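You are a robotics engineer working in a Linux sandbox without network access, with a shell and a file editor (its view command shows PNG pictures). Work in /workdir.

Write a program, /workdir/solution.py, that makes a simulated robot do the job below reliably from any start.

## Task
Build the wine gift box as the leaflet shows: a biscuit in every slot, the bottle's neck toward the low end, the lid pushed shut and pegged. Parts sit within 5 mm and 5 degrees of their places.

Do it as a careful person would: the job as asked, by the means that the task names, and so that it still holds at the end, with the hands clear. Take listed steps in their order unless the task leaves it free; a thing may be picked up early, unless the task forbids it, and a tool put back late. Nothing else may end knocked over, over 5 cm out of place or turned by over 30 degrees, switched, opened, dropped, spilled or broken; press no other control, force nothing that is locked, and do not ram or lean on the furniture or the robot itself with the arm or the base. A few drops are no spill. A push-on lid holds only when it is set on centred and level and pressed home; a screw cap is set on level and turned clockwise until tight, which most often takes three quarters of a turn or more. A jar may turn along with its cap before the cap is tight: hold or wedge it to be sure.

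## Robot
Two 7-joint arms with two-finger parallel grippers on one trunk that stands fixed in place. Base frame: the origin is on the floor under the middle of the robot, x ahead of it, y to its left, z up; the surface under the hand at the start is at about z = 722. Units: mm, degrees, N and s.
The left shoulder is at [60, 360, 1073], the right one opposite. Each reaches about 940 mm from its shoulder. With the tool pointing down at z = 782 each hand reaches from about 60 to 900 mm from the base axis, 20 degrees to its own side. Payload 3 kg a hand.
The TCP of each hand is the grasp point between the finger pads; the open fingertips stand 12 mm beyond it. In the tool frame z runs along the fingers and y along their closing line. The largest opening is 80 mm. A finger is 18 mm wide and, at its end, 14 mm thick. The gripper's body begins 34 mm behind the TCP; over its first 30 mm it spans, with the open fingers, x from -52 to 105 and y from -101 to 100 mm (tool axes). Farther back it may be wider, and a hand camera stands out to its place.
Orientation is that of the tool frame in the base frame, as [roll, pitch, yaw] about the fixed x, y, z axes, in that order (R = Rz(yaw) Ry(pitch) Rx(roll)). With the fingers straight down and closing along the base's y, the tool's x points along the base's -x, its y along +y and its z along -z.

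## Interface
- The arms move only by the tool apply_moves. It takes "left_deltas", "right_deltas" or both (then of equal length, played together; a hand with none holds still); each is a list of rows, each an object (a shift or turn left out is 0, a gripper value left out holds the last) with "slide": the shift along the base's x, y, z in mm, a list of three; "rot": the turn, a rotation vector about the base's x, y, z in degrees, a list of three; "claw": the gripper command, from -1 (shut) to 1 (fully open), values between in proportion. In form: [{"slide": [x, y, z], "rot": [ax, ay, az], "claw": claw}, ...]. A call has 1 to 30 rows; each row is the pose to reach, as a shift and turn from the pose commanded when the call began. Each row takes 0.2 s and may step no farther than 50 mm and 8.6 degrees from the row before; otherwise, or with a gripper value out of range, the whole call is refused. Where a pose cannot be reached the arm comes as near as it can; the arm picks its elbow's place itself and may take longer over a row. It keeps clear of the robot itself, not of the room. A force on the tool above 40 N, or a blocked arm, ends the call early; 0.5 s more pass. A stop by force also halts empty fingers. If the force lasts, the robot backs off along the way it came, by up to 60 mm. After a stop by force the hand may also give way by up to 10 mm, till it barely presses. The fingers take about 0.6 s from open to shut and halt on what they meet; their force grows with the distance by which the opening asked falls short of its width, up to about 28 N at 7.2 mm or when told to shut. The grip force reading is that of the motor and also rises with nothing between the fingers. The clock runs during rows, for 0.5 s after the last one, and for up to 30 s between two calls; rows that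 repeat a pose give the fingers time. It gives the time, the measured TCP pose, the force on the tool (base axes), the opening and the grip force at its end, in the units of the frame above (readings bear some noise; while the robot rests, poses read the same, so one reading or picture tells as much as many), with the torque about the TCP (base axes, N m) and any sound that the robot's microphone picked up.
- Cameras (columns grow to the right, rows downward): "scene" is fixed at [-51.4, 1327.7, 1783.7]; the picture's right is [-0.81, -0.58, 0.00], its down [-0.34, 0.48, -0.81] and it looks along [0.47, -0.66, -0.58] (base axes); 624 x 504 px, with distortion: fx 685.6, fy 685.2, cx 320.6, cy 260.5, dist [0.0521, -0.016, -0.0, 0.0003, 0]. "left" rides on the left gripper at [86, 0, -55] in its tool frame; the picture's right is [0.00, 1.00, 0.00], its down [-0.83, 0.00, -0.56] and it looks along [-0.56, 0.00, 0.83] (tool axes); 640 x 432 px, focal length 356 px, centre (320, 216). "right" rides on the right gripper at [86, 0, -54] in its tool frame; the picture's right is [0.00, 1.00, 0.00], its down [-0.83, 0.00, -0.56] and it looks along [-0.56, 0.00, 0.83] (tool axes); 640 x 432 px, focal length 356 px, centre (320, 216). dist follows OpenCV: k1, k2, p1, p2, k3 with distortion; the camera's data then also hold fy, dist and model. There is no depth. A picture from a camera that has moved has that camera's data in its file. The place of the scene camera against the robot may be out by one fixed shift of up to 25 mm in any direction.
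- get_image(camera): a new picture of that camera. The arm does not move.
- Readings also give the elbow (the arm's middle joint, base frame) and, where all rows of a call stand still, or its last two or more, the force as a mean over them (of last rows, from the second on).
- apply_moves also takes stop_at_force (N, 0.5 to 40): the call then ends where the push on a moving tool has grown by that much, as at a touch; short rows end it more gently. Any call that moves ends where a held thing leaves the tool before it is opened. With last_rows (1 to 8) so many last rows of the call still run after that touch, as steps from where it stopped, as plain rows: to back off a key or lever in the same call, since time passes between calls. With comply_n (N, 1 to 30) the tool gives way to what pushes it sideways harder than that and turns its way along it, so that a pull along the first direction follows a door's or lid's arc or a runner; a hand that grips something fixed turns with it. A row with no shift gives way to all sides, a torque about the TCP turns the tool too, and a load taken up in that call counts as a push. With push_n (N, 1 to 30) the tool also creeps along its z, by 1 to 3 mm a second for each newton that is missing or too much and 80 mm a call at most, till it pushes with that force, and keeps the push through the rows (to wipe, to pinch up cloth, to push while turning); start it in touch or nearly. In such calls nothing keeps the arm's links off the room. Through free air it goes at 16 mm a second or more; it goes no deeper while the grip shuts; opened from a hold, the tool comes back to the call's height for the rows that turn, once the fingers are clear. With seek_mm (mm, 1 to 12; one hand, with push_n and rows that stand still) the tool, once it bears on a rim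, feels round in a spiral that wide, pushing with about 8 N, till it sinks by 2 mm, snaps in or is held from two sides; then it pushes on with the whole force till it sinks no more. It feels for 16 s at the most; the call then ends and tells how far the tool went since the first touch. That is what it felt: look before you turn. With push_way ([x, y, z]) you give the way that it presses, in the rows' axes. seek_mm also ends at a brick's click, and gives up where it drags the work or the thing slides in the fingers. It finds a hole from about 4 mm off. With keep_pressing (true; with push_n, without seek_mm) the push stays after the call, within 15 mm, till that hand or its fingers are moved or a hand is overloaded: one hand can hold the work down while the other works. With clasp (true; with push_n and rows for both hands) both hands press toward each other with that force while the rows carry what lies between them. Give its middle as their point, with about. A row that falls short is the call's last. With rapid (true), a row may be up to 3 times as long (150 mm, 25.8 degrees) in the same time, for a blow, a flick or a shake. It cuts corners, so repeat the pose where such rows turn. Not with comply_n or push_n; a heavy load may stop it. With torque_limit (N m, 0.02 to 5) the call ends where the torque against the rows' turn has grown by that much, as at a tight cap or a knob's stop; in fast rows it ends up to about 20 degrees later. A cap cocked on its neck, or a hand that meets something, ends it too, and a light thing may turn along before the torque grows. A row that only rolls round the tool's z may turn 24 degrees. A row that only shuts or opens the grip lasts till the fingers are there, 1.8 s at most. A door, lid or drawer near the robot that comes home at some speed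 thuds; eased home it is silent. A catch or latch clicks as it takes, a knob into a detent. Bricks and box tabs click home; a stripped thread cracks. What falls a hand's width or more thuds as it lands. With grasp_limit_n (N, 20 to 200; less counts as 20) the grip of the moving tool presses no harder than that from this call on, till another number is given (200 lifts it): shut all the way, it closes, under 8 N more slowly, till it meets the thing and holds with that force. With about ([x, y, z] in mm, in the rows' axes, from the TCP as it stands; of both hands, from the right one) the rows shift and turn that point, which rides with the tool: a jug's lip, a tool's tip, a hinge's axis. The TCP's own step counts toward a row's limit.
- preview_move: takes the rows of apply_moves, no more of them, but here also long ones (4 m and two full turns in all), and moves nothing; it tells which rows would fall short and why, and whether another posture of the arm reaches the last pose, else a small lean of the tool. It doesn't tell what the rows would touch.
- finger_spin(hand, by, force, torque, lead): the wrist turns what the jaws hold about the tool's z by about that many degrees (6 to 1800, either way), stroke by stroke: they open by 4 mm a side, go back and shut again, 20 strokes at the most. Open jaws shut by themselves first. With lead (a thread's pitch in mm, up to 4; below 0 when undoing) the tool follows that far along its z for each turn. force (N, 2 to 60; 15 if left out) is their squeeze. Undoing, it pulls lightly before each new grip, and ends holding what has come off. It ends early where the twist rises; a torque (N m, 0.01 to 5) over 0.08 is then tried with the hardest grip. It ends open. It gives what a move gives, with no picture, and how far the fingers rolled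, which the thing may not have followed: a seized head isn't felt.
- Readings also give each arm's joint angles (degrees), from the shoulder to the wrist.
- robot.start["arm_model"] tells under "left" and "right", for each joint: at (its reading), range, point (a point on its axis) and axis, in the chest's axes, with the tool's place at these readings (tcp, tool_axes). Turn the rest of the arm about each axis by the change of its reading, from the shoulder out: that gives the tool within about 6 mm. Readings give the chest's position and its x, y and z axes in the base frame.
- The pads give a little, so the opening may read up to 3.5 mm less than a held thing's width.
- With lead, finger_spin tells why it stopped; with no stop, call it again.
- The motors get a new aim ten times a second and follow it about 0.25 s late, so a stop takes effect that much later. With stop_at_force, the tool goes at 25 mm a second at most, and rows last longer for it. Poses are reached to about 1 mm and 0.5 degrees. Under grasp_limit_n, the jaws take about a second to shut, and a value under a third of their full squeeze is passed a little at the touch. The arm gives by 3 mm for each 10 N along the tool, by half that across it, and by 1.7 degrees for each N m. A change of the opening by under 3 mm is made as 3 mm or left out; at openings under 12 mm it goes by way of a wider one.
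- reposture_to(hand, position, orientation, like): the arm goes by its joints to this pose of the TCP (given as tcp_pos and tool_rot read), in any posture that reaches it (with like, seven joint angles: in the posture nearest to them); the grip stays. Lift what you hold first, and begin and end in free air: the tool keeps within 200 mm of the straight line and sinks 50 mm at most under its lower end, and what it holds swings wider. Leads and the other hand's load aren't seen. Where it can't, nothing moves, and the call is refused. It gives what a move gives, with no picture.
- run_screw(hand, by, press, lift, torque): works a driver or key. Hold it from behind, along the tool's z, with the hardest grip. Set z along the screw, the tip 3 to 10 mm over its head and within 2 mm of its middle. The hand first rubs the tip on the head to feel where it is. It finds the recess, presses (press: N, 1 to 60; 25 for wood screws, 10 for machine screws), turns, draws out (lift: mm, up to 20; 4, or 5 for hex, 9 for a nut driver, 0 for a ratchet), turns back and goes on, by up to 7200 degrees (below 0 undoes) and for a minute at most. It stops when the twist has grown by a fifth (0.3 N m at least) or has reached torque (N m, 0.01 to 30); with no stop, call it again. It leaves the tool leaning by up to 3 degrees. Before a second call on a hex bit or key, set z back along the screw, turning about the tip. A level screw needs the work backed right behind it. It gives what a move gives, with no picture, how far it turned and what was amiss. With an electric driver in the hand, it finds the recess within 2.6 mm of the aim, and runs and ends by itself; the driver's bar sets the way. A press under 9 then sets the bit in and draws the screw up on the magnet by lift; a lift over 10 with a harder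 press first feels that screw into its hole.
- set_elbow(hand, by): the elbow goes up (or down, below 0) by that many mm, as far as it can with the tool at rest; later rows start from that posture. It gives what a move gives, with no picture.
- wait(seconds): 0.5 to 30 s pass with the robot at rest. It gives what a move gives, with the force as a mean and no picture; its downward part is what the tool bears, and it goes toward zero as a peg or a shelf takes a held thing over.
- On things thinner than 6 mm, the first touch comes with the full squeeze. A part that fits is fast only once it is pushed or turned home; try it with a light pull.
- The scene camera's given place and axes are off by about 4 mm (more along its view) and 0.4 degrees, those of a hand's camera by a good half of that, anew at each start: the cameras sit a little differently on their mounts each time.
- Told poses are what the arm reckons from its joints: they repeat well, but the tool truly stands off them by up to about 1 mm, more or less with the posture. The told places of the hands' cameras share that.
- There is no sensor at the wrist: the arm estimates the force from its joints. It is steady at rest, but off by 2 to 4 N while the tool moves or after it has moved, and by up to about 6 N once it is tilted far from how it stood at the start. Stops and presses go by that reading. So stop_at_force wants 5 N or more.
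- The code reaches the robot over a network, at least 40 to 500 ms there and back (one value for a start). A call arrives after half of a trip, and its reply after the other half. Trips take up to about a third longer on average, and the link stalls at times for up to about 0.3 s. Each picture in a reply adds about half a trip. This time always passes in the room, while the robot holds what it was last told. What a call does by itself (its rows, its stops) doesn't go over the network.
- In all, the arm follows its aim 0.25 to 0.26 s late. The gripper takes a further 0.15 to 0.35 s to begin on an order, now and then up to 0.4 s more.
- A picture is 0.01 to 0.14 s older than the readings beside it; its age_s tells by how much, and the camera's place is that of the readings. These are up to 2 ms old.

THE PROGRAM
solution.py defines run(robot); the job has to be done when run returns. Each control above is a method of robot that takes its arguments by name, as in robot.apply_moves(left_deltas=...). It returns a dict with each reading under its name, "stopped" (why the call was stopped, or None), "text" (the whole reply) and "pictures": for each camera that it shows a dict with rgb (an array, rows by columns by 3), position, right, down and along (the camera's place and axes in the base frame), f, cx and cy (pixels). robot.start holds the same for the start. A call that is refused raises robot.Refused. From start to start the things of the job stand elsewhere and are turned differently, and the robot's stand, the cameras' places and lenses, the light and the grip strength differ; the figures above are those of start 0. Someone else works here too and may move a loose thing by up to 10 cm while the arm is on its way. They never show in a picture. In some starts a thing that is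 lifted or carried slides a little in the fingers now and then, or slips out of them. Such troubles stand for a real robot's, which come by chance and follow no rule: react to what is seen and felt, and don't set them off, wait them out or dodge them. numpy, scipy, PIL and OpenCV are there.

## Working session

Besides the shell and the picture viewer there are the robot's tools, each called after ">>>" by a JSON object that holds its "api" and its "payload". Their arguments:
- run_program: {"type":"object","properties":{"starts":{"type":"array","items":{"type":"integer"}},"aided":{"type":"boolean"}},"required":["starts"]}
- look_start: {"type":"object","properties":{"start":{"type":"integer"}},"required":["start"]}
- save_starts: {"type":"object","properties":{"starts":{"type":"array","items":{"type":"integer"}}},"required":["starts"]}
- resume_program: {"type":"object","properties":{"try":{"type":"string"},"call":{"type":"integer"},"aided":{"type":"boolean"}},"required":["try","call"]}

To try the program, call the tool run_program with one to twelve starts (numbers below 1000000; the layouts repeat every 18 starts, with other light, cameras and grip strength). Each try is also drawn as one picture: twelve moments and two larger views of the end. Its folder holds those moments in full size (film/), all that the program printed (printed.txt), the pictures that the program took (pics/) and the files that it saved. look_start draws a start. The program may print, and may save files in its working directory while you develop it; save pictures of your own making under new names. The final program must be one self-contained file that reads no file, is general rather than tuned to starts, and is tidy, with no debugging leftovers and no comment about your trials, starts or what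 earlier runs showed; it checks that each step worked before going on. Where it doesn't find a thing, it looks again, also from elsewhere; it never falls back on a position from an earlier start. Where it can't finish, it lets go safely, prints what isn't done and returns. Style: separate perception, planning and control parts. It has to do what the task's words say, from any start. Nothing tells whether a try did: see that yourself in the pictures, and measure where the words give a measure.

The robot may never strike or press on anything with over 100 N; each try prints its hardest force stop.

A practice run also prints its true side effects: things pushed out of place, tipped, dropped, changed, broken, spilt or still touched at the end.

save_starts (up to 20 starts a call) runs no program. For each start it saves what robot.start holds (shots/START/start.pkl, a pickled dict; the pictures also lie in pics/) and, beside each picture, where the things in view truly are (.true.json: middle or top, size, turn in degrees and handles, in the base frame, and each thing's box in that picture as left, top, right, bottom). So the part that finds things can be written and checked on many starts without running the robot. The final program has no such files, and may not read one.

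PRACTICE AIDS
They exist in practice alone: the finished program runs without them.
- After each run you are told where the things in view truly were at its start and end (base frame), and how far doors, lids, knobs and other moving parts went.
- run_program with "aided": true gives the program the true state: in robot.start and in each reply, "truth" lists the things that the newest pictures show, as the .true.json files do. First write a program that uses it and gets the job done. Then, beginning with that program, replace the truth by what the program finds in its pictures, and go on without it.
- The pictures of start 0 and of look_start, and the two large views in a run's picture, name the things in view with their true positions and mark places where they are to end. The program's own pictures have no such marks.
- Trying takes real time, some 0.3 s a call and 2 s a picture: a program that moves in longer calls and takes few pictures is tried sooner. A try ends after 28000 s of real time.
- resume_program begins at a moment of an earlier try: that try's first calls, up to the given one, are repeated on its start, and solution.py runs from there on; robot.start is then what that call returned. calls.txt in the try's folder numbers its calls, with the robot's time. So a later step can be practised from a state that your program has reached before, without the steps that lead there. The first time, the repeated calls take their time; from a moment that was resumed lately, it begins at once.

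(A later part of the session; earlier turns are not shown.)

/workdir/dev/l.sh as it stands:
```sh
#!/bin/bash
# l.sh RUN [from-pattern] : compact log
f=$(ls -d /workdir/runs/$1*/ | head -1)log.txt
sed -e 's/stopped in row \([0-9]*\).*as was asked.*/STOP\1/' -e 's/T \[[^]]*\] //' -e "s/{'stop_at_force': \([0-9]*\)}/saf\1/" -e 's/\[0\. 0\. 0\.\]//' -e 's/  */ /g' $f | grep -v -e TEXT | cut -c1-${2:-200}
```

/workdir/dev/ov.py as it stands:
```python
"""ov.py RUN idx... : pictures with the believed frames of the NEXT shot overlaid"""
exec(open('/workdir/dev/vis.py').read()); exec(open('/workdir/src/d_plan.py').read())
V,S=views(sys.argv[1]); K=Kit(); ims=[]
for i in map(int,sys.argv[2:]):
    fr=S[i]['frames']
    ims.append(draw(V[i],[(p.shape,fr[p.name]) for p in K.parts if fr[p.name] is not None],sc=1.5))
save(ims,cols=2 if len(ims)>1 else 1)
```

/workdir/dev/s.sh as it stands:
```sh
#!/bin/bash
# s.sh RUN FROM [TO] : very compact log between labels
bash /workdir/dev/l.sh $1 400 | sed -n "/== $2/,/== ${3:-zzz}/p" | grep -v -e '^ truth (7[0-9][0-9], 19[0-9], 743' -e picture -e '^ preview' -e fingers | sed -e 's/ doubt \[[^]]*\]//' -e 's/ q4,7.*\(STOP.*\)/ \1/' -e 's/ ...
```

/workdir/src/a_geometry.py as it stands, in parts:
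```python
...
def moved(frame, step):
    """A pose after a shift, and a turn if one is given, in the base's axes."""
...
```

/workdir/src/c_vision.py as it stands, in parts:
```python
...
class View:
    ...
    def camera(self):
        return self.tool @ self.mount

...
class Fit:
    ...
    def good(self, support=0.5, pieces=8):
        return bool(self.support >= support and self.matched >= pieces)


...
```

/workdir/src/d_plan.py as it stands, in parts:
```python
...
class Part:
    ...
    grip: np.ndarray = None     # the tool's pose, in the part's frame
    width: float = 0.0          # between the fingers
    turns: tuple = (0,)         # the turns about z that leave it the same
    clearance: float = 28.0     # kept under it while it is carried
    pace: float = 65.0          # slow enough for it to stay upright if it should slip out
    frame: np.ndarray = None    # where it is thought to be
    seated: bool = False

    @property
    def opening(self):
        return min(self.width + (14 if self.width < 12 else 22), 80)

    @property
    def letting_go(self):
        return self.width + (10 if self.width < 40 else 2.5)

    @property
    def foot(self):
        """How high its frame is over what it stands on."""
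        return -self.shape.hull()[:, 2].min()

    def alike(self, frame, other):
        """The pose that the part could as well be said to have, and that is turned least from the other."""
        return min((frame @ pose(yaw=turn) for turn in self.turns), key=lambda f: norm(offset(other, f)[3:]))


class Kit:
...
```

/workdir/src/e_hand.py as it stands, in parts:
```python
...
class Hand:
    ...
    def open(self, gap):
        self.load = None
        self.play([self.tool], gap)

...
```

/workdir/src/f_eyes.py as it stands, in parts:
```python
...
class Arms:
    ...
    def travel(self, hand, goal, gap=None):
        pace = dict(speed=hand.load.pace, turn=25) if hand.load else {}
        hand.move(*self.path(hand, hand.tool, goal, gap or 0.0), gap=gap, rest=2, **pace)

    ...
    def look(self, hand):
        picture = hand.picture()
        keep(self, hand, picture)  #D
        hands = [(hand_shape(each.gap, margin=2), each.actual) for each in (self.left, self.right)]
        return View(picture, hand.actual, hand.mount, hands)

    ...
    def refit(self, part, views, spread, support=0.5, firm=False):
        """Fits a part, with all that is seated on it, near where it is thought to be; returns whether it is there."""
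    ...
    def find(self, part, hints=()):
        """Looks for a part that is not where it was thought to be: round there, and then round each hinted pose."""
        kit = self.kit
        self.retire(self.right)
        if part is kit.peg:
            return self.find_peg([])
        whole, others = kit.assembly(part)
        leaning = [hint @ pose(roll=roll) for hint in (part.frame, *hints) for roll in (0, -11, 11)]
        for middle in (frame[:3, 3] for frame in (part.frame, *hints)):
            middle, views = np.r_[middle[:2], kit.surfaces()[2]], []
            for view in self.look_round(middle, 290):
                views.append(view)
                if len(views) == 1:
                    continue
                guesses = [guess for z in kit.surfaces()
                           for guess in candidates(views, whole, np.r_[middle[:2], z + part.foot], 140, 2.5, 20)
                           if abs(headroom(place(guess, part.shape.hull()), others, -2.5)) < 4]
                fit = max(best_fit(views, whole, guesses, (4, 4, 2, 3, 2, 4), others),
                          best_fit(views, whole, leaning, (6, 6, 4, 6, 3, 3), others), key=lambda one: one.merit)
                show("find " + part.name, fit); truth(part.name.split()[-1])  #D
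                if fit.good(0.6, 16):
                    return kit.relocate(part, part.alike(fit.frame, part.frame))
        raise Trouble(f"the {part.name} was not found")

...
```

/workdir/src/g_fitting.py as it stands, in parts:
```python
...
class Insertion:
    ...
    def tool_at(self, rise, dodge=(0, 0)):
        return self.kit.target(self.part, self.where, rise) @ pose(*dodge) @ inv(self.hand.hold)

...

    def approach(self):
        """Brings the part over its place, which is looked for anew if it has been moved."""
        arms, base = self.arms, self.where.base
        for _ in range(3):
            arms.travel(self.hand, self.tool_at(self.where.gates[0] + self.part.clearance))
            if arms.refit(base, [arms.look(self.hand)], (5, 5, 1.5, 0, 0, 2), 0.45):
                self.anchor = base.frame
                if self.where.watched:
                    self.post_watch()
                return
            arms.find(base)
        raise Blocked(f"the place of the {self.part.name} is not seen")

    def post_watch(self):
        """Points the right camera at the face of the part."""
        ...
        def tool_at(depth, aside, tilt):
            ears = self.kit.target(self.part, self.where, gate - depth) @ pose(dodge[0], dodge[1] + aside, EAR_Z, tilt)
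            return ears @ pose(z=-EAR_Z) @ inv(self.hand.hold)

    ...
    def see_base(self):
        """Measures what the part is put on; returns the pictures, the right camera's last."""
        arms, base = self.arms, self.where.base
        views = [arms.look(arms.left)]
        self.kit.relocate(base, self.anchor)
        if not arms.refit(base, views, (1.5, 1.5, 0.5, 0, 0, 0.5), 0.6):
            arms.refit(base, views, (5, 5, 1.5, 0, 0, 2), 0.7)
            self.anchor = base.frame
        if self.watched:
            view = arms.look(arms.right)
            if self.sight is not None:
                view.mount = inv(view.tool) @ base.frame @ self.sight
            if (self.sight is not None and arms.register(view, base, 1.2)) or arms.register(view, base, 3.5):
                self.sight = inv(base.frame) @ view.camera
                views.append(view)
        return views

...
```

>>> {"api": "run_program", "payload": {"starts": [26,27,28,29,30,31,32,33,34,35,36,37], "aided": true}}

```text
start 26: the program ran to its end; ended at 899 s after 516 calls; force stops 0; side effects: none; picture: runs/025_start26/film.png
truly, at the start (base frame, mm): beech biscuit middle [675.0, 305.0, 749.0], turned 0.0 degrees; beech biscuit middle [675.0, 271.0, 749.0], turned 0.0 degrees; beech biscuit middle [675.0, 237.0, 749.0], turned 0.0 degrees; beech biscuit middle [675.0, 203.0, 749.0], turned 0.0 degrees; beech biscuit middle [675.0, 169.0, 749.0], turned 0.0 degrees; beech biscuit middle [675.0, 135.0, 749.0], turned 0.0 degrees; trimmed box side middle [725.0, 384.0, 779.0], turned 0.0 degrees; trimmed box side middle [725.0, 439.0, 779.0], turned 0.0 degrees; tall box end middle [650.0, 498.0, 779.0], turned 0.0 degrees; low box end middle [800.0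, 498.0, 771.0], turned 0.0 degrees; walnut body yoke middle [650.0, 555.0, 754.0], turned 0.0 degrees; walnut neck yoke middle [800.0, 555.0, 761.0], turned 0.0 degrees; small wine bottle middle [725.0, -25.0, 769.0], turned 0.0 degrees; thin pine lid middle [725.0, -145.0, 759.0], turned 0.0 degrees; red lid peg middle [567.0, 125.0, 750.0], turned -17.0 degrees
truly, at the end (base frame, mm): trimmed box side middle [723.0, 189.0, 797.0], turned -90.0 degrees; trimmed box side middle [833.0, 189.0, 797.0], turned 90.0 degrees; tall box end middle [778.0, 325.0, 797.0], turned 0.0 degrees; low box end middle [779.0, 53.0, 789.0], turned 0.0 degrees; thin pine lid middle [778.0, 182.0, 838.0], turned -90.0 degrees; red lid peg middle [779.0, 53.0, 834.0], turned -16.0 degrees; gift box parts board middle [725.0, 190.0, 743.0], turned -90.0 degrees
The box is built.
real 1830 calls 516 pictures 150

start 27: the program ran to its end; ended at 923 s after 533 calls; force stops 0; side effects: none; picture: runs/025_start27/film.png
truly, at the start (base frame, mm): beech biscuit middle [675.0, 305.0, 749.0], turned 0.0 degrees; beech biscuit middle [675.0, 271.0, 749.0], turned 0.0 degrees; beech biscuit middle [675.0, 237.0, 749.0], turned 0.0 degrees; beech biscuit middle [675.0, 203.0, 749.0], turned 0.0 degrees; beech biscuit middle [675.0, 169.0, 749.0], turned 0.0 degrees; beech biscuit middle [675.0, 135.0, 749.0], turned 0.0 degrees; trimmed box side middle [725.0, 384.0, 779.0], turned 0.0 degrees; trimmed box side middle [725.0, 439.0, 779.0], turned 0.0 degrees; tall box end middle [650.0, 498.0, 779.0], turned 0.0 degrees; low box end middle [800.0, 498.0, 771.0], turned 0.0 degrees; walnut body yoke middle [650.0, 555.0, 754.0], turned 0.0 degrees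; walnut neck yoke middle [800.0, 555.0, 761.0], turned 0.0 degrees; small wine bottle middle [725.0, -25.0, 769.0], turned 0.0 degrees; thin pine lid middle [725.0, -145.0, 759.0], turned 0.0 degrees; red lid peg middle [625.0, 122.0, 750.0], turned 6.0 degrees; gift box parts board middle [725.0, 190.0, 743.0], turned -90.0 degrees
truly, at the end (base frame, mm): trimmed box side middle [723.0, 188.0, 797.0], turned -90.0 degrees; trimmed box side middle [834.0, 189.0, 797.0], turned 90.0 degrees; tall box end middle [778.0, 325.0, 797.0], turned 0.0 degrees; low box end middle [779.0, 53.0, 789.0], turned 0.0 degrees; thin pine lid middle [778.0, 182.0, 838.0], turned -90.0 degrees; red lid peg middle [779.0, 54.0, 834.0], turned 10.0 degrees; gift box parts board middle [725.0, 190.0, 743.0], turned -90.0 degrees
The box is built.
real 2026 calls 533 pictures 156

start 28: the program ran to its end; ended at 933 s after 507 calls; force stops 0; side effects: none; picture: runs/025_start28/film.png
truly, at the start (base frame, mm): beech biscuit middle [675.0, 305.0, 749.0], turned 0.0 degrees; beech biscuit middle [675.0, 271.0, 749.0], turned 0.0 degrees; beech biscuit middle [675.0, 237.0, 749.0], turned 0.0 degrees; beech biscuit middle [675.0, 203.0, 749.0], turned 0.0 degrees; beech biscuit middle [675.0, 169.0, 749.0], turned 0.0 degrees; beech biscuit middle [675.0, 135.0, 749.0], turned 0.0 degrees; trimmed box side middle [725.0, 384.0, 779.0], turned 0.0 degrees; trimmed box side middle [725.0, 439.0, 779.0], turned 0.0 degrees; tall box end middle [650.0, 498.0, 779.0], turned 0.0 degrees; low box end middle [800.0, 498.0, 771.0], turned 0.0 degrees; walnut body yoke middle [650.0, 555.0, 754.0], turned 0.0 degrees; walnut neck yoke middle [800.0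, 555.0, 761.0], turned 0.0 degrees; small wine bottle middle [725.0, -25.0, 769.0], turned 0.0 degrees; thin pine lid middle [725.0, -145.0, 759.0], turned 0.0 degrees; red lid peg middle [575.0, 131.0, 750.0], turned -133.0 degrees
truly, at the end (base frame, mm): trimmed box side middle [723.0, 191.0, 797.0], turned -90.0 degrees; trimmed box side middle [834.0, 190.0, 797.0], turned 90.0 degrees; tall box end middle [779.0, 325.0, 797.0], turned 0.0 degrees; low box end middle [778.0, 54.0, 789.0], turned 0.0 degrees; thin pine lid middle [779.0, 182.0, 838.0], turned -90.0 degrees; red lid peg middle [778.0, 54.0, 834.0], turned -133.0 degrees; gift box parts board middle [725.0, 190.0, 743.0], turned -90.0 degrees
The box is built.
real 1840 calls 507 pictures 148

start 29: the program ran to its end; ended at 854 s after 444 calls; force stops 0; side effects: none; picture: runs/025_start29/film.png
truly, at the start (base frame, mm): beech biscuit middle [675.0, 305.0, 749.0], turned 0.0 degrees; beech biscuit middle [675.0, 271.0, 749.0], turned 0.0 degrees; beech biscuit middle [675.0, 237.0, 749.0], turned 0.0 degrees; beech biscuit middle [675.0, 203.0, 749.0], turned 0.0 degrees; beech biscuit middle [675.0, 169.0, 749.0], turned 0.0 degrees; beech biscuit middle [675.0, 135.0, 749.0], turned 0.0 degrees; trimmed box side middle [725.0, 384.0, 779.0], turned 0.0 degrees; trimmed box side middle [725.0, 439.0, 779.0], turned 0.0 degrees; tall box end middle [650.0, 498.0, 779.0], turned 0.0 degrees; low box end middle [800.0, 498.0, 771.0], turned 0.0 degrees; walnut body yoke middle [650.0, 555.0, 754.0], turned 0.0 degrees; walnut neck yoke middle [800.0, 555.0, 761.0], turned 0.0 degrees; small wine bottle middle [725.0, -25.0, 769.0], turned 0.0 degrees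; thin pine lid middle [725.0, -145.0, 759.0], turned 0.0 degrees; red lid peg middle [571.0, 189.0, 750.0], turned 152.0 degrees; gift box parts board middle [725.0, 190.0, 743.0], turned -90.0 degrees
truly, at the end (base frame, mm): trimmed box side middle [724.0, 190.0, 797.0], turned -90.0 degrees; trimmed box side middle [835.0, 189.0, 797.0], turned 90.0 degrees; tall box end middle [779.0, 325.0, 797.0], turned 0.0 degrees; low box end middle [781.0, 54.0, 789.0], turned 0.0 degrees; walnut neck yoke middle [780.0, 118.0, 779.0], turned -1.0 degrees; small wine bottle middle [726.0, -25.0, 769.0], turned 0.0 degrees; thin pine lid middle [725.0, -145.0, 759.0], turned 0.0 degrees; red lid peg middle [571.0, 189.0, 750.0], turned 152.0 degrees; gift box parts board middle [725.0, 190.0, 743.0], turned -90.0 degrees
Trying again: the far side slipped out of the fingers.
Stopped: the bottom was not found. Not done: bottle, start_lid, shut_lid, peg.
real 1854 calls 444 pictures 131

start 30: the program ran to its end; ended at 892 s after 516 calls; force stops 0; side effects: none; picture: runs/025_start30/film.png
truly, at the start (base frame, mm): beech biscuit middle [675.0, 305.0, 749.0], turned 0.0 degrees; beech biscuit middle [675.0, 271.0, 749.0], turned 0.0 degrees; beech biscuit middle [675.0, 237.0, 749.0], turned 0.0 degrees; beech biscuit middle [675.0, 203.0, 749.0], turned 0.0 degrees; beech biscuit middle [675.0, 169.0, 749.0], turned 0.0 degrees; beech biscuit middle [675.0, 135.0, 749.0], turned 0.0 degrees; trimmed box side middle [725.0, 384.0, 779.0], turned 0.0 degrees; trimmed box side middle [725.0, 439.0, 779.0], turned 0.0 degrees; tall box end middle [650.0, 498.0, 779.0], turned 0.0 degrees; low box end middle [800.0, 498.0, 771.0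], turned 0.0 degrees; walnut body yoke middle [650.0, 555.0, 754.0], turned 0.0 degrees; walnut neck yoke middle [800.0, 555.0, 761.0], turned 0.0 degrees; small wine bottle middle [725.0, -25.0, 769.0], turned 0.0 degrees; thin pine lid middle [725.0, -145.0, 759.0], turned 0.0 degrees; red lid peg middle [595.0, 289.0, 750.0], turned -47.0 degrees; gift box parts board middle [725.0, 190.0, 743.0], turned -90.0 degrees
truly, at the end (base frame, mm): trimmed box side middle [724.0, 189.0, 797.0], turned -90.0 degrees; trimmed box side middle [834.0, 189.0, 797.0], turned 90.0 degrees; tall box end middle [779.0, 324.0, 797.0], turned 0.0 degrees; low box end middle [779.0, 53.0, 789.0], turned 0.0 degrees; thin pine lid middle [779.0, 182.0, 838.0], turned -90.0 degrees; red lid peg middle [780.0, 53.0, 834.0], turned -52.0 degrees; gift box parts board middle [725.0, 190.0, 743.0], turned -90.0 degrees
The box is built.
real 1869 calls 516 pictures 150

start 31: the program ran to its end; ended at 792 s after 425 calls; force stops 0; side effects: none; picture: runs/025_start31/film.png
truly, at the start (base frame, mm): beech biscuit middle [675.0, 305.0, 749.0], turned 0.0 degrees; beech biscuit middle [675.0, 271.0, 749.0], turned 0.0 degrees; beech biscuit middle [675.0, 237.0, 749.0], turned 0.0 degrees; beech biscuit middle [675.0, 203.0, 749.0], turned 0.0 degrees; beech biscuit middle [675.0, 169.0, 749.0], turned 0.0 degrees; beech biscuit middle [675.0, 135.0, 749.0], turned 0.0 degrees; trimmed box side middle [725.0, 384.0, 779.0], turned 0.0 degrees; trimmed box side middle [725.0, 439.0, 779.0], turned 0.0 degrees; tall box end middle [650.0, 498.0, 779.0], turned 0.0 degrees; low box end middle [800.0, 498.0, 771.0], turned 0.0 degrees; walnut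 body yoke middle [650.0, 555.0, 754.0], turned 0.0 degrees; walnut neck yoke middle [800.0, 555.0, 761.0], turned 0.0 degrees; small wine bottle middle [725.0, -25.0, 769.0], turned 0.0 degrees; thin pine lid middle [725.0, -145.0, 759.0], turned 0.0 degrees; red lid peg middle [610.0, 72.0, 750.0], turned -28.0 degrees
truly, at the end (base frame, mm): trimmed box side middle [723.0, 191.0, 797.0], turned -90.0 degrees; trimmed box side middle [834.0, 191.0, 797.0], turned 90.0 degrees; tall box end middle [778.0, 325.0, 797.0], turned 1.0 degrees; low box end middle [779.0, 55.0, 789.0], turned 0.0 degrees; walnut body yoke middle [778.0, 263.0, 772.0], turned 0.0 degrees; walnut neck yoke middle [778.0, 119.0, 779.0], turned 0.0 degrees; small wine bottle middle [725.0, -25.0, 769.0], turned 0.0 degrees; thin pine lid middle [725.0, -145.0, 759.0], turned 0.0 degrees; red lid peg middle [610.0, 72.0, 750.0], turned -28.0 degrees; gift box parts board middle [725.0, 190.0, 743.0], turned -90.0 degrees
Stopped: the bottom was not found. Not done: bottle, start_lid, shut_lid, peg.
real 1717 calls 425 pictures 126

start 32: the program ran to its end; ended at 1006 s after 533 calls; force stops 0; side effects: none; picture: runs/025_start32/film.png
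truly, at the start (base frame, mm): beech biscuit middle [675.0, 305.0, 749.0], turned 0.0 degrees; beech biscuit middle [675.0, 271.0, 749.0], turned 0.0 degrees; beech biscuit middle [675.0, 237.0, 749.0], turned 0.0 degrees; beech biscuit middle [675.0, 203.0, 749.0], turned 0.0 degrees; beech biscuit middle [675.0, 169.0, 749.0], turned 0.0 degrees; beech biscuit middle [675.0, 135.0, 749.0], turned 0.0 degrees; trimmed box side middle [725.0, 384.0, 779.0], turned 0.0 degrees; trimmed box side middle [725.0, 439.0, 779.0], turned 0.0 degrees; tall box end middle [650.0, 498.0, 779.0], turned 0.0 degrees; low box end middle [800.0, 498.0, 771.0], turned 0.0 degrees; walnut body yoke middle [650.0, 555.0, 754.0], turned 0.0 degrees; walnut neck yoke middle [800.0, 555.0, 761.0], turned 0.0 degrees; small wine bottle middle [725.0, -25.0, 769.0], turned 0.0 degrees; thin pine lid middle [725.0, -145.0, 759.0], turned 0.0 degrees; red lid peg middle [596.0, 241.0, 750.0], turned 77.0 degrees; gift box parts board middle [725.0, 190.0, 743.0], turned -90.0 degrees
truly, at the end (base frame, mm): trimmed box side middle [725.0, 189.0, 797.0], turned -90.0 degrees; trimmed box side middle [835.0, 190.0, 797.0], turned 90.0 degrees; tall box end middle [780.0, 325.0, 797.0], turned 1.0 degrees; low box end middle [781.0, 54.0, 789.0], turned 1.0 degrees; thin pine lid middle [779.0, 183.0, 838.0], turned -90.0 degrees; red lid peg middle [782.0, 55.0, 834.0], turned 77.0 degrees; gift box parts board middle [725.0, 190.0, 743.0], turned -90.0 degrees
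The box is built.
real 2076 calls 533 pictures 158

start 33: the program ran to its end; ended at 946 s after 544 calls; force stops 0; side effects: none; picture: runs/025_start33/film.png
truly, at the start (base frame, mm): beech biscuit middle [675.0, 305.0, 749.0], turned 0.0 degrees; beech biscuit middle [675.0, 271.0, 749.0], turned 0.0 degrees; beech biscuit middle [675.0, 237.0, 749.0], turned 0.0 degrees; beech biscuit middle [675.0, 203.0, 749.0], turned 0.0 degrees; beech biscuit middle [675.0, 169.0, 749.0], turned 0.0 degrees; beech biscuit middle [675.0, 135.0, 749.0], turned 0.0 degrees; trimmed box side middle [725.0, 384.0, 779.0], turned 0.0 degrees; trimmed box side middle [725.0, 439.0, 779.0], turned 0.0 degrees; tall box end middle [650.0, 498.0, 779.0], turned 0.0 degrees; low box end middle [800.0, 498.0, 771.0], turned 0.0 degrees; walnut body yoke middle [650.0, 555.0, 754.0], turned 0.0 degrees; walnut neck yoke middle [800.0, 555.0, 761.0], turned 0.0 degrees; small wine bottle middle [725.0, -25.0, 769.0], turned 0.0 degrees; thin pine lid middle [725.0, -145.0, 759.0], turned 0.0 degrees; red lid peg middle [619.0, 262.0, 750.0], turned 11.0 degrees; gift box parts board middle [725.0, 190.0, 743.0], turned -90.0 degrees
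truly, at the end (base frame, mm): trimmed box side middle [723.0, 189.0, 797.0], turned -90.0 degrees; trimmed box side middle [833.0, 189.0, 797.0], turned 90.0 degrees; tall box end middle [778.0, 326.0, 797.0], turned 0.0 degrees; low box end middle [778.0, 54.0, 789.0], turned 0.0 degrees; thin pine lid middle [779.0, 183.0, 838.0], turned -90.0 degrees; red lid peg middle [779.0, 55.0, 834.0], turned 11.0 degrees; gift box parts board middle [725.0, 190.0, 743.0], turned -90.0 degrees
Trying again: the far side slipped out of the fingers.
Trying again: the low end slipped out of the fingers.
The box is built.
real 2070 calls 544 pictures 156

start 34: the program ran to its end; ended at 1038 s after 525 calls; force stops 0; side effects: none; picture: runs/025_start34/film.png
truly, at the start (base frame, mm): beech biscuit middle [675.0, 305.0, 749.0], turned 0.0 degrees; beech biscuit middle [675.0, 271.0, 749.0], turned 0.0 degrees; beech biscuit middle [675.0, 237.0, 749.0], turned 0.0 degrees; beech biscuit middle [675.0, 203.0, 749.0], turned 0.0 degrees; beech biscuit middle [675.0, 169.0, 749.0], turned 0.0 degrees; beech biscuit middle [675.0, 135.0, 749.0], turned 0.0 degrees; trimmed box side middle [725.0, 384.0, 779.0], turned 0.0 degrees; trimmed box side middle [725.0, 439.0, 779.0], turned 0.0 degrees; tall box end middle [650.0, 498.0, 779.0], turned 0.0 degrees; low box end middle [800.0, 498.0, 771.0], turned 0.0 degrees; walnut body yoke middle [650.0, 555.0, 754.0], turned 0.0 degrees; walnut neck yoke middle [800.0, 555.0, 761.0], turned 0.0 degrees; small wine bottle middle [725.0, -25.0, 769.0], turned 0.0 degrees; thin pine lid middle [725.0, -145.0, 759.0], turned 0.0 degrees; red lid peg middle [591.0, 281.0, 750.0], turned -87.0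 degrees; plywood offcut middle [102.0, 850.0, 749.0], turned 3.0 degrees
truly, at the end (base frame, mm): trimmed box side middle [721.0, 188.0, 797.0], turned -89.0 degrees; trimmed box side middle [832.0, 189.0, 797.0], turned 90.0 degrees; tall box end middle [775.0, 324.0, 797.0], turned 1.0 degrees; low box end middle [777.0, 53.0, 789.0], turned 0.0 degrees; thin pine lid middle [776.0, 181.0, 838.0], turned -89.0 degrees; red lid peg middle [777.0, 53.0, 834.0], turned -87.0 degrees; gift box parts board middle [725.0, 190.0, 743.0], turned -90.0 degrees
The box is built.
real 2167 calls 525 pictures 154

start 35: the program ran to its end; ended at 1106 s after 516 calls; force stops 0; side effects: none; picture: runs/025_start35/film.png
truly, at the start (base frame, mm): beech biscuit middle [675.0, 305.0, 749.0], turned 0.0 degrees; beech biscuit middle [675.0, 271.0, 749.0], turned 0.0 degrees; beech biscuit middle [675.0, 237.0, 749.0], turned 0.0 degrees; beech biscuit middle [675.0, 203.0, 749.0], turned 0.0 degrees; beech biscuit middle [675.0, 169.0, 749.0], turned 0.0 degrees; beech biscuit middle [675.0, 135.0, 749.0], turned 0.0 degrees; trimmed box side middle [725.0, 384.0, 779.0], turned 0.0 degrees; trimmed box side middle [725.0, 439.0, 779.0], turned 0.0 degrees; tall box end middle [650.0, 498.0, 779.0], turned 0.0 degrees; low box end middle [800.0, 498.0, 771.0], turned 0.0 degrees; walnut body yoke middle [650.0, 555.0, 754.0], turned 0.0 degrees; walnut neck yoke middle [800.0, 555.0, 761.0], turned 0.0 degrees; small wine bottle middle [725.0, -25.0, 769.0], turned 0.0 degrees; thin pine lid middle [725.0, -145.0, 759.0], turned 0.0 degrees; red lid peg middle [681.0, 347.0, 750.0], turned 170.0 degrees
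truly, at the end (base frame, mm): trimmed box side middle [723.0, 192.0, 797.0], turned -91.0 degrees; trimmed box side middle [834.0, 190.0, 797.0], turned 89.0 degrees; tall box end middle [780.0, 326.0, 797.0], turned -1.0 degrees; low box end middle [777.0, 55.0, 789.0], turned -1.0 degrees; thin pine lid middle [779.0, 183.0, 838.0], turned -91.0 degrees; red lid peg middle [777.0, 55.0, 834.0], turned 168.0 degrees; gift box parts board middle [725.0, 190.0, 743.0], turned -90.0 degrees
The box is built.
real 2280 calls 516 pictures 150

start 36: the program ran to its end; ended at 906 s after 517 calls; force stops 0; side effects: none; picture: runs/025_start36/film.png
truly, at the start (base frame, mm): beech biscuit middle [675.0, 305.0, 749.0], turned 0.0 degrees; beech biscuit middle [675.0, 271.0, 749.0], turned 0.0 degrees; beech biscuit middle [675.0, 237.0, 749.0], turned 0.0 degrees; beech biscuit middle [675.0, 203.0, 749.0], turned 0.0 degrees; beech biscuit middle [675.0, 169.0, 749.0], turned 0.0 degrees; beech biscuit middle [675.0, 135.0, 749.0], turned 0.0 degrees; trimmed box side middle [725.0, 384.0, 779.0], turned 0.0 degrees; trimmed box side middle [725.0, 439.0, 779.0], turned 0.0 degrees; tall box end middle [650.0, 498.0, 779.0], turned 0.0 degrees; low box end middle [800.0, 498.0, 771.0], turned 0.0 degrees; walnut body yoke middle [650.0, 555.0, 754.0], turned 0.0 degrees; walnut neck yoke middle [800.0, 555.0, 761.0], turned 0.0 degrees; small wine bottle middle [725.0, -25.0, 769.0], turned 0.0 degrees; thin pine lid middle [725.0, -145.0, 759.0], turned 0.0 degrees; red lid peg middle [673.0, 56.0, 750.0], turned 46.0 degrees; plywood offcut middle [102.0, 850.0, 749.0], turned 3.0 degrees
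truly, at the end (base frame, mm): trimmed box side middle [722.0, 189.0, 797.0], turned -90.0 degrees; trimmed box side middle [833.0, 189.0, 797.0], turned 90.0 degrees; tall box end middle [778.0, 325.0, 797.0], turned 0.0 degrees; low box end middle [778.0, 54.0, 789.0], turned 0.0 degrees; thin pine lid middle [778.0, 181.0, 838.0], turned -90.0 degrees; red lid peg middle [777.0, 54.0, 834.0], turned 46.0 degrees; gift box parts board middle [725.0, 190.0, 743.0], turned -90.0 degrees
Trying again: the low end slipped out of the fingers.
The box is built.
real 1874 calls 517 pictures 151

start 37: the program ran to its end; ended at 1019 s after 502 calls; force stops 0; side effects: none; picture: runs/025_start37/film.png
truly, at the start (base frame, mm): beech biscuit middle [675.0, 305.0, 749.0], turned 0.0 degrees; beech biscuit middle [675.0, 271.0, 749.0], turned 0.0 degrees; beech biscuit middle [675.0, 237.0, 749.0], turned 0.0 degrees; beech biscuit middle [675.0, 203.0, 749.0], turned 0.0 degrees; beech biscuit middle [675.0, 169.0, 749.0], turned 0.0 degrees; beech biscuit middle [675.0, 135.0, 749.0], turned 0.0 degrees; trimmed box side middle [725.0, 384.0, 779.0], turned 0.0 degrees; trimmed box side middle [725.0, 439.0, 779.0], turned 0.0 degrees; tall box end middle [650.0, 498.0, 779.0], turned 0.0 degrees; low box end middle [800.0, 498.0, 771.0], turned 0.0 degrees; walnut body yoke middle [650.0, 555.0, 754.0], turned 0.0 degrees; walnut neck yoke middle [800.0, 555.0, 761.0], turned 0.0 degrees; small wine bottle middle [725.0, -25.0, 769.0], turned 0.0 degrees; thin pine lid middle [725.0, -145.0, 759.0], turned 0.0 degrees; red lid peg middle [569.0, 295.0, 750.0], turned 144.0 degrees
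truly, at the end (base frame, mm): trimmed box side middle [724.0, 188.0, 797.0], turned -89.0 degrees; trimmed box side middle [834.0, 189.0, 797.0], turned 90.0 degrees; tall box end middle [778.0, 325.0, 797.0], turned 0.0 degrees; low box end middle [780.0, 53.0, 789.0], turned 0.0 degrees; thin pine lid middle [779.0, 181.0, 838.0], turned -90.0 degrees; red lid peg middle [780.0, 53.0, 834.0], turned 145.0 degrees; gift box parts board middle [725.0, 190.0, 743.0], turned -90.0 degrees
The box is built.
real 2013 calls 502 pictures 148
```

```bash
cd /workdir; for s in 29 31; do bash dev/s.sh 025_start$s neck_yoke zzz 150 | grep -v truth | head -32; done; grep -h -A1 "grip bottle" -A14 runs/025*/log.txt runs/023*/log.txt | grep "fit bottom" | awk '{printf "%s ", $NF}'
```

```text
== neck_yoke at call 410 t=671.8 real 1424
grip bottle [683.36 -25.09 777.07 0 0 0.06]
#412 l n11 [-68.84 -143.6 -52.56] [0.05 -0.68 0.64] 0.97 -> [683.4 -25.8 812.3] [179.9 0.1 -179.8] F [0.6 0 -1.1] gap 79.2 0.1
 fit bottle [1.72 -0.26 0.98 0 0 0.05] 26/37
#414 l n2 [1.72 -0.3 -18.02] [0 0 0.05] -> [684.9 -25.4 793.2] [179.8 0 -179.8] F [1.5 -1.3 -1.6] gap 79.2 0.0
#415 l n6 [0 0 -16.] [0 0 -0.] saf12 -> [685.3 -25.3 778.1] [179.9 0.1 -179.8] F [-0.6 -1.3 -0.1] gap 79.2 0.1
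#416 l n1 [0 0 0.] -1.0 -> [685.3 -25. 778.2] [179.9 0.1 -179.8] F [-0.8 -0.9 0.2] gap 57.3 23.9
#417 l n2 [0 0 0.] -> [685.3 -24.9 778.2] [179.9 0.1 -179.8] F [-0.4 -1.2 0.2] gap 57.3 23.9
#418 l n6 [0 0 25.] -> [685.1 -25.1 802.9] [179.9 -0.1 -179.8] F [1.9 -2.3 -8. ] gap 57.3 23.6
#419 l n30 [85.31 230.69 103.94] [-0.07 -0.07 -81.15] -> [770.1 205. 906.4] [-180 0 99.1] F [1.3 -0.3 -6.9] gap 57.3 23.6
#420 l n5 [8.98 24.28 0.13] [-0.01 -0.01 -8.54] -> [779.1 229.4 906.7] [179.9 -0.1 90.9] F [1.1 -2.3 -6.2] gap 57.3 23.8
 fit bottom [0.01 1.75 0.17 0 0 0.52] 4/33
#423 l n21 [-42.27 -29.84 50.26] [3.45 2.76 75.97] -> [736.8 199.5 957.3] [180 -4.2 166.4] F [0.9 -1.5 -6.9] gap 57.3 24.6
#426 l n15 [-7.08 -46.97 -4.6 ] [1.04 -5.06 49.97] -> [730.1 152.7 952.7] [179.9 0.9 -143.4] F [1.4 -0.1 -6.9] gap 57.3 24.4
 fit find bottom [779.73 189.6 752.5 0.04 -0.15 -89.69] 279/558
#429 l n24 [22.29 91.77 0 ] [0 0 -100.] -> [752.4 244.4 952.6] [-179.8 1.1 116.4] F [1. -1. -7.3] gap 57.3 24.8
 fit find bottom [779.7 189.59 752.49 0.01 -0.17 -89.69] 315/686
#432 l n30 [25.08 -61.65 8.99] [-2.23 19.14 137.57] -> [777.6 183. 961.3] [-179.6 -14.1 -105.2] F [1.2 -0.8 -7.6] gap 57.3 23.4
#433 l n3 [0.26 -0.64 0.09] [-0.02 0.2 1.44] -> [777.7 182.3 961.4] [-179.9 -13.9 -103.6] F [0.2 -1.4 -7.4] gap 57.3 24.0
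 fit find bottom [779.73 189.59 752.51 0.04 -0.15 -89.69] 336/829
#436 l n30 [2.87 10.03 0 ] [5.67 -9.2 -127.78] -> [780.9 191.9 961.7] [177.3 -5.9 129.3] F [1. -1.4 -6.7] gap 57.3 23.9
#437 l n14 [1.17 4.09 0 ] [7.66 4.72 -51.82] -> [781.7 196.3 961.8] [-180 -14.1 76.7] F [2. 0.7 -6.5] gap 57.3 24.1
 fit find bottom [779.73 189.59 752.51 0.04 -0.16 -89.69] 347/948
>> Stopped: the bottom was not found. Not done: bottle, start_lid, shut_lid, peg.
#439 l n30 [-96.39 -221.75 -107.68] [-12.7 -10.06 102.87] -> [685.1 -25.1 853.8] [-179.8 0 179.8] F [1.7 -0.9 -5.9] gap 57.3 23.9
#440 l n7 [0 0 -47.98] [0 0 -0.] -> [685.4 -25.3 806. ] [-179.9 -0.1 179.8] F [2.3 0 -5.5] gap 57.3 23.7
#441 l n10 [0 0 -31.] [0 0 0.06] saf8 -> [686. -25.6 778.1] [-179.8 0.2 179.9] F [-2.3 0.7 -0.3] gap 57.3 23.9
#442 l n1 [0 0 0.] 0.48 -> [686.2 -25.6 778.4] [-179.8 0.2 179.9] F [1.4 -1.8 -0.7] gap 59.1 0.0
#443 l n7 [0 0 50.] -> [685.2 -25.3 825.3] [-179.8 0.2 179.9] F [1.4 -2. -0.8] gap 59.1 0.0
#444 l n18 [-205.3 445.39 174.8 ] [0 0.1 -0.11] -> [480.4 420.1 999.8] [-180 0.1 179.9] F [1.8 -1.4 -1.8] gap 59.1 0.0
== neck_yoke at call 391 t=619.2 real 1316
grip bottle [683.38 -25.55 776.85 0 0 0.05]
#393 l n11 [-67.03 -143.89 -53.1 ] [0 -0.2 0.05] 0.97 -> [683. -25.2 812.4] [-179.9 0 -180 ] F [2.5 -1.4 -0.8] gap 79.0 0.1
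 fit bottle [1.99 0.41 0.41 0 0 0.15] 26/38
#395 l n2 [1.99 0.31 -18.59] [0 0 0.15] -> [684.9 -24.8 793.7] [-179.9 0 -180 ] F [1.6 -1.5 -1.7] gap 79.0 0.1
#396 l n6 [0 0 -16.] [0 0 -0.] saf12 -> [685.8 -24.8 777.6] [-179.9 0 -180 ] F [2.5 -0.8 -1.1] gap 79.0 0.0
#397 l n1 [0 0 0.] -1.0 -> [685.5 -25.3 777.6] [180 -0.1 -180 ] F [1. -0.1 -0.5] gap 57.0 39.7
#398 l n2 [0 0 0.] -> [685.5 -25.3 777.6] [180 -0.1 -179.9] F [1.3 0 0.6] gap 57.0 39.9
#399 l n6 [0 0 25.] -> [685.1 -24.4 803. ] [180 -0.2 -180 ] F [1. -1.1 -7.4] gap 57.0 40.3
#400 l n30 [83.74 230.71 104.53] [0.07 0.07 -81.13] -> [769.1 205.2 906.3] [179.8 -0.1 99.3] F [1.8 -1.2 -7.9] gap 57.0 39.3
#401 l n5 [8.81 24.28 0.12] [0.01 0.01 -8.54] -> [778.6 230.2 907.6] [-179.9 0 90.3] F [0.5 -0.6 -7. ] gap 57.0 39.7
 fit bottom [0 1.03 0.04 0 0 -0.18] 15/34
#404 l n20 [-40.08 -31.53 47.23] [3.29 2.62 76.09] -> [737.9 198.2 954.5] [179.7 -4.2 166.5] F [1.6 -0.3 -8.5] gap 57.0 40.2
#407 l n15 [-6.41 -44.62 -4.38] [0.96 -5.09 49.96] -> [731.7 154.2 949.6] [-179.7 1.1 -143.6] F [-1. -0.1 -8.4] gap 57.0 39.9
 fit find bottom [778.67 189.43 751.7 0 -0.2 -89.69] 339/623
#410 l n25 [19.76 88.14 0 ] [0.01 0.01 -100 ] -> [751. 242.7 950.2] [-179.9 0.7 116.7] F [0.9 0.2 -7.9] gap 57.0 40.1
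 fit find bottom [778.67 189.45 751.7 0 -0.24 -89.7 ] 388/753
#413 l n30 [26.29 -57.37 8.39] [-2.23 19.14 137.56] -> [777.7 184.9 958.2] [-179.6 -14. -105.1] F [3. -1.4 -8.2] gap 57.0 40.5
#414 l n3 [0.27 -0.6 0.09] [-0.02 0.2 1.44] -> [777.8 184.3 958.4] [-180 -14.2 -103.4] F [1. -0.2 -8.4] gap 57.0 40.2
 fit find bottom [778.67 189.45 751.7 0 -0.25 -89.71] 415/905
#417 l n30 [0.76 7.8 0 ] [5.67 -9.2 -127.78] -> [778.6 192.1 958. ] [177.1 -5.9 129.4] F [0.6 -0.6 -6.7] gap 57.0 40.5
#418 l n14 [0.31 3.18 0 ] [7.66 4.72 -51.82] -> [778.8 194.9 958.3] [180 -13.9 76.8] F [2.3 -2.4 -9.9] gap 57.0 39.9
 fit find bottom [778.66 189.45 751.7 -0.01 -0.25 -89.71] 434/1020
>> Stopped: the bottom was not found. Not done: bottle, start_lid, shut_lid, peg.
#420 l n30 [-93.33 -220.15 -104.67] [-12.52 -9.93 102.98] -> [684.9 -25.4 853.7] [180 -0.1 179.9] F [2.6 -0.1 -6.8] gap 57.0 39.9
#421 l n7 [0 0 -47.97] [0 0 0.] -> [685.2 -24.8 805.8] [180 -0.1 179.9] F [1.4 -2.1 -7.1] gap 57.0 39.8
#422 l n10 [0 0 -31.] [0 0 0.04] saf8 -> [685.7 -25.6 777.7] [-180 -0.1 -179.6] F [1.8 -0.2 -6.6] gap 57.0 39.4 STOP10
#423 l n1 [0 0 0.] 0.48 -> [685.3 -25.2 777.8] [-179.9 -0.1 -179.7] F [1.9 -0.8 -1.7] gap 59.0 0.0
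#424 l n7 [0 0 50.] -> [685.8 -24.8 827.8] [-180 -0.1 -179.7] F [0.8 -0.3 -4.6] gap 59.0 0.0
#425 l n17 [-205.5 445.25 172.3 ] [0 -0.1 -0.15] -> [479.3 419.6 1000.2] [179.9 -0.1 -179.7] F [2.1 -0.7 -1.8] gap 59.0 0.1
27/36 8/15 33/36 4/33 38/40 15/34 29/33 17/23 14/21 35/37 19/34 36/36 21/34 33/41 8/15 15/27 12/15 20/34 11/18 8/14 
```

```bash
cd /workdir && grep -n "picture" runs/025_start29/log.txt | tail -7 | head -3; python3 dev/ov.py 025_start29 125 127
```

```text
863:#413 picture 124 left
874:#421 picture 125 left
878:#424 picture 126 left
```

View /tmp/m.png

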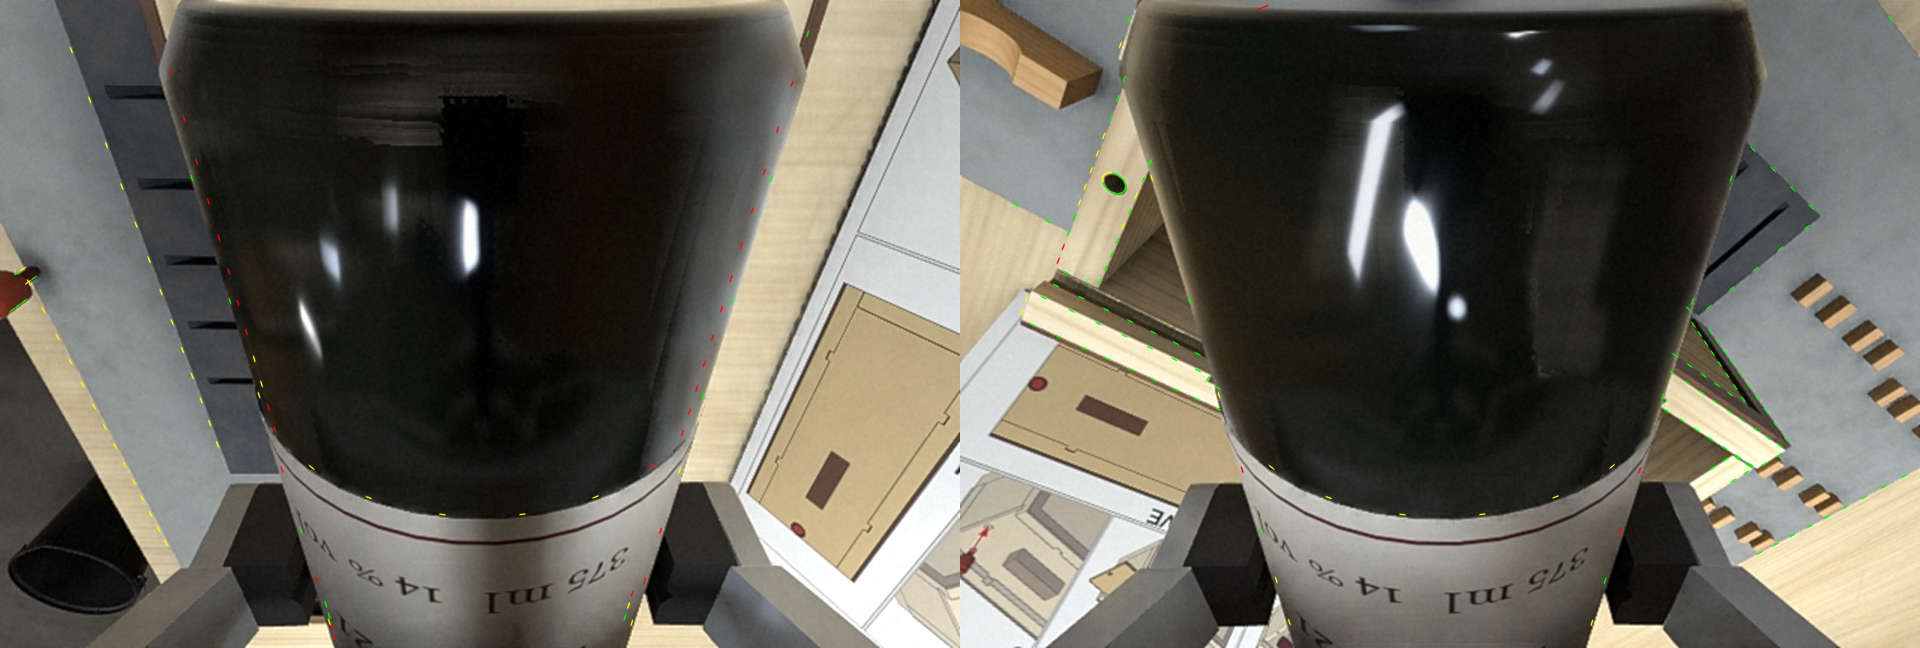

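```bash
cd /workdir && for f in runs/025*/log.txt; do sed -n '/== neck_yoke/,/== bottle/p' $f | grep -E "aside|held|seated|register" | sed -e 's/doubt \[[^]]*\]//' -e 's/  */ /g' | awk '/aside/{printf "aside %s | ",$2} /held/{printf "H%s ", $NF} /register/{printf "R%s ",$NF} /seated/{print $0}' ; done | cut -c1-260; python3 dev/att.py 025 | cut -c1-120
```

```text
R389/406 H38/55 aside -0.02 | R306/320 H35/54 aside 0.03 | R292/308 H40/53 aside 0.21 | R384/401  fit seated bottle [ 0.94 -0.08 1.33 -0. 0.29 0.02] 63/80
R395/416 H34/53 aside -0.03 | R310/328 H37/52 aside 0.12 | R313/332 H37/52 aside 0.16 | R298/319 H37/50 aside -0.02 | R386/409  fit seated bottle [-2.25 -0.63 1.24 -0. 0.02 -0.44] 70/80
R404/414 H36/55 aside 0.0 | R316/327 H38/54 aside 0.09 | R307/319 H40/54 aside 0.15 | R391/403  fit seated bottle [ 1.36 -1.16 1.32 -0. 0.16 0.11] 76/82
R374/403 H37/55 aside -0.08 | R293/316 H40/55 aside 0.1 | R284/306 H39/53 aside 0.25 | R383/403  fit seated bottle [-0.36 -0.13 1.23 -0. 0.02 0.21] 71/82
R376/423 H38/53 aside 0.04 | R294/339 H37/53 aside 0.08 | R283/327 H33/51 aside 0.02 | R365/419  fit seated bottle [-1.18 0.95 1.27 -0. 0.2 0.14] 71/80
R394/406 H32/55 aside -0.16 | R309/319 H34/54 aside -0.06 | R300/310 H35/52 aside 0.09 | R392/404  fit seated bottle [ 1.35 -0.12 1.31 -0. 0.17 0.52] 72/81
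R375/410 H34/53 aside 0.18 | R289/322 H38/53 aside 0.14 | R280/313 H38/52 aside 0.13 | R380/412  fit seated bottle [-0.48 0.51 1.42 -0. 0.12 -0.2 ] 71/80
R367/411 H29/58 R296/330 H34/57 aside -0.1 | R279/318 H32/57 aside -0.07 | R372/405  fit seated bottle [ 1.57 -0.31 1.49 0. 0.49 -0.13] 63/82
R384/404 H26/52 aside 0.04 | R305/321 H30/51 aside 0.01 | R291/310 H35/51 aside 0.16 | R375/410  fit seated bottle [0.89 0.12 1.22 0. 0.35 0.03] 76/80
R371/406 H42/57 aside -0.11 | R286/318 H43/55 aside 0.21 | R276/310 H44/55 aside 0.05 | R391/413  fit seated bottle [-0.8 0.64 1.21 -0. -0.19 -0.02] 74/82
biscuit@12 72 through 72 mean ok [-0.02 -0.02 -0.01  0.  ] sd [0.29 0.24 0.16]
side@10 26 through 24 mean ok [ 0.05  0.   -0.03  0.  ] sd [0.33 0.24 0.16]
end@90 24 through 24 mean ok [-0.01 -0.07 -0.06 92.24] sd [0.31 0.27 0.13]
end@10 28 through 24 mean ok [-0.12 -0.04 -0.05 92.29] sd [0.4  0.36 0.09]
body@90 12 through 12 mean ok [ 0.07 -0.12 -0.01 92.5 ] sd [0.35 0.34 0.14]
body@75 12 through 12 mean ok [ 0.06  0.04 -0.02 92.42] sd [0.24 0.37 0.11]
neck@90 12 through 12 mean ok [ 0.07 -0.14 -0.01 92.53] sd [0.31 0.4  0.18]
neck@75 12 through 12 mean ok [ 0.16 -0.02 -0.02 92.47] sd [0.28 0.23 0.15]
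bottle@78 10 through 10 mean ok [-0.18  0.13 -0.07 92.43] sd [0.21 0.32 0.11]
peg@15 10 through 10 mean ok [-0.09  0.08  0.   92.34] sd [0.33 0.27 0.15]
```

```bash
cd /workdir && python3 - <<'E'
def sub(f,a,b,n=1):
    s=open(f).read(); assert s.count(a)>=1,(f,a); open(f,'w').write(s.replace(a,b) if n==0 else s.replace(a,b,n))
sub('src/g_fitting.py','''    def approach(self):
        """Brings the part over its place, which is looked for anew if it has been moved."""
        arms, base = self.arms, self.where.base
        for _ in range(3):
            arms.travel(self.hand, self.tool_at(self.where.gates[0] + self.part.clearance))
            if arms.refit(base, [arms.look(self.hand)], (5, 5, 1.5, 0, 0, 2), 0.45):
                self.anchor = base.frame
                if self.where.watched:
                    self.post_watch()
                return
            arms.find(base)
''','''    @property
    def blind(self):
        """Whether the held part hides its place from the hand's own camera."""
        return self.hand.load is self.kit.bottle

    def approach(self):
        """Brings the part over its place, which is looked for anew if it has been moved."""
        arms, base = self.arms, self.where.base
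        for _ in range(3):
            arms.travel(self.hand, self.tool_at(self.where.gates[0] + self.part.clearance))
            if self.blind or arms.refit(base, [arms.look(self.hand)], (5, 5, 1.5, 0, 0, 2), 0.45):
                self.anchor = base.frame
                if self.where.watched:
                    self.post_watch()
                if not self.blind or self.sight is not None:
                    return
            arms.find(base)
''')
sub('src/g_fitting.py','''        if not arms.refit(base, views, (1.5, 1.5, 0.5, 0, 0, 0.5), 0.6):''','''        if not self.blind and not arms.refit(base, views, (1.5, 1.5, 0.5, 0, 0, 0.5), 0.6):''')
sub('src/f_eyes.py','''                if fit.good(0.6, 16):''','''                if fit.good(0.6, 16) or fit.good(0.35, 150):''')
E
for s in 29 33 36; do bash dev/l.sh 025_start$s 400 | grep -v -e picture -e preview -e fingers\ \\[ | grep -A12 "left the tool" | grep -e "left the tool" -e find -e truth -e grip | sed -e 's/ lag \[[^]]*\]//' -e 's/ q4,7 [-0-9. ]*//' -e 's/; the commanded.*//' -e 's/doubt \[[^]]*\]//'| cut -c1-170; done; for f in runs/025*/log.txt; do grep -E "^   fit (bottom|board)" $f | awk '{split($NF,a,"/"); if (a[1]/a[2]<0.5) printf "%s ", $NF}'; echo -n "| "; done
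```

```text
#192 t307.5 l n30 [ 108.88 -248.94 42.3 ] [ 0. -0. 90.22] -> [725.8 438.8 877.1] F [ 1.4 -1. -0.7] gap 0.0 18.2stopped in row 5 (left hand): the held thing left the tool
 fit find far side [725.73 439.92 733.82 -0.15 -0.07 0.1 ]  214/223
 truth (680, 668, 767, 0, 0) (726, 438, 779, 0, 0)
grip far side [725.63 438.87 813.83 -0.15 -0.07 0.1 ]
 truth (680, 668, 767, 0, 0) (726, 438, 779, 0, 0)
#191 t306.6 l n6 [ 0. 0. 25.] -> [724.3 439.1 837.5] [ 179.9 0.1 -179.8] F [-1.6 -0.6 -1.3] gap 0.0 26.6stopped in row 6 (left hand): the held thing left the tool
 fit find far side [723.94 441.4 732.91 0.18 0.07 0.22]  214/229
 truth (680, 669, 767, 0, 0) (725, 439, 779, 0, 0)
grip far side [724.05 439.9 812.9 0.18 0.07 0.22]
 truth (680, 669, 767, 0, 0) (725, 439, 779, 0, 0)
#302 t498.7 l n30 [ -11.32 -227.94 111.52] [-0. -0. -0.04] -> [794.7 415.4 938.4] F [-0.8 0.3 0.7] gap 0.0 26.3stopped in row 19 (left hand): the held thing left the tool
 fit find low end [799.63 439.82 733.67 -0. -0.28 179.31]  143/154
 truth (778, 326, 797, 0, 0) (801, 439, 771, -1, 0)
grip low end [799.96 439.81 801.67 0. 0.28 -0.69]
 truth (778, 326, 797, 0, 0) (801, 439, 771, -1, 0)
#286 t470.6 l n6 [ 0. 0. 25.] -> [800.3 498.2 826.9] [-179.8 -0.2 180. ] F [1.6 1.3 0.5] gap 0.0 28.7stopped in row 6 (left hand): the held thing left the tool
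 fit find low end [799.17 497.31 734.4 -0.04 0.07 -0.01]  141/154
 truth (778, 325, 797, 0, 0) (799, 497, 771, 0, 0)
grip low end [799.25 497.36 802.4 -0.04 0.07 -0.01]
 truth (778, 325, 797, 0, 0) (799, 497, 771, 0, 0)
42/85 | | 44/93 44/93 55/111 | 4/33 | 57/120 | 15/34 | 46/102 | 47/95 47/95 40/82 | 58/120 | | 19/54 24/54 25/56 | | 
```

```bash
cd /workdir && for s in 26 28 32 33 36; do grep -E "^   fit (bottom|board)|^==|picture" runs/025_start$s/log.txt | awk -v s=$s '/^==/{lab=$2} /picture/{p=$3} /fit/{split($NF,a,"/"); if (a[1]/a[2]<0.5) print s, "after", lab, "pic", p, $2, $NF}'; done; python3 dev/ov.py 025_start36 13 14
```

```text
26 after shut_lid pic 146 bottom 42/85
28 after shut_lid pic 144 bottom 44/93
28 after shut_lid pic 144 bottom 44/93
28 after shut_lid pic 146 bottom 55/111
32 after shut_lid pic 154 bottom 46/102
33 after shut_lid pic 148 bottom 47/95
33 after shut_lid pic 148 bottom 47/95
33 after shut_lid pic 152 bottom 40/82
36 after neck_yoke pic 128 bottom 19/54
36 after shut_lid pic 147 bottom 24/54
36 after shut_lid pic 147 bottom 25/56
```

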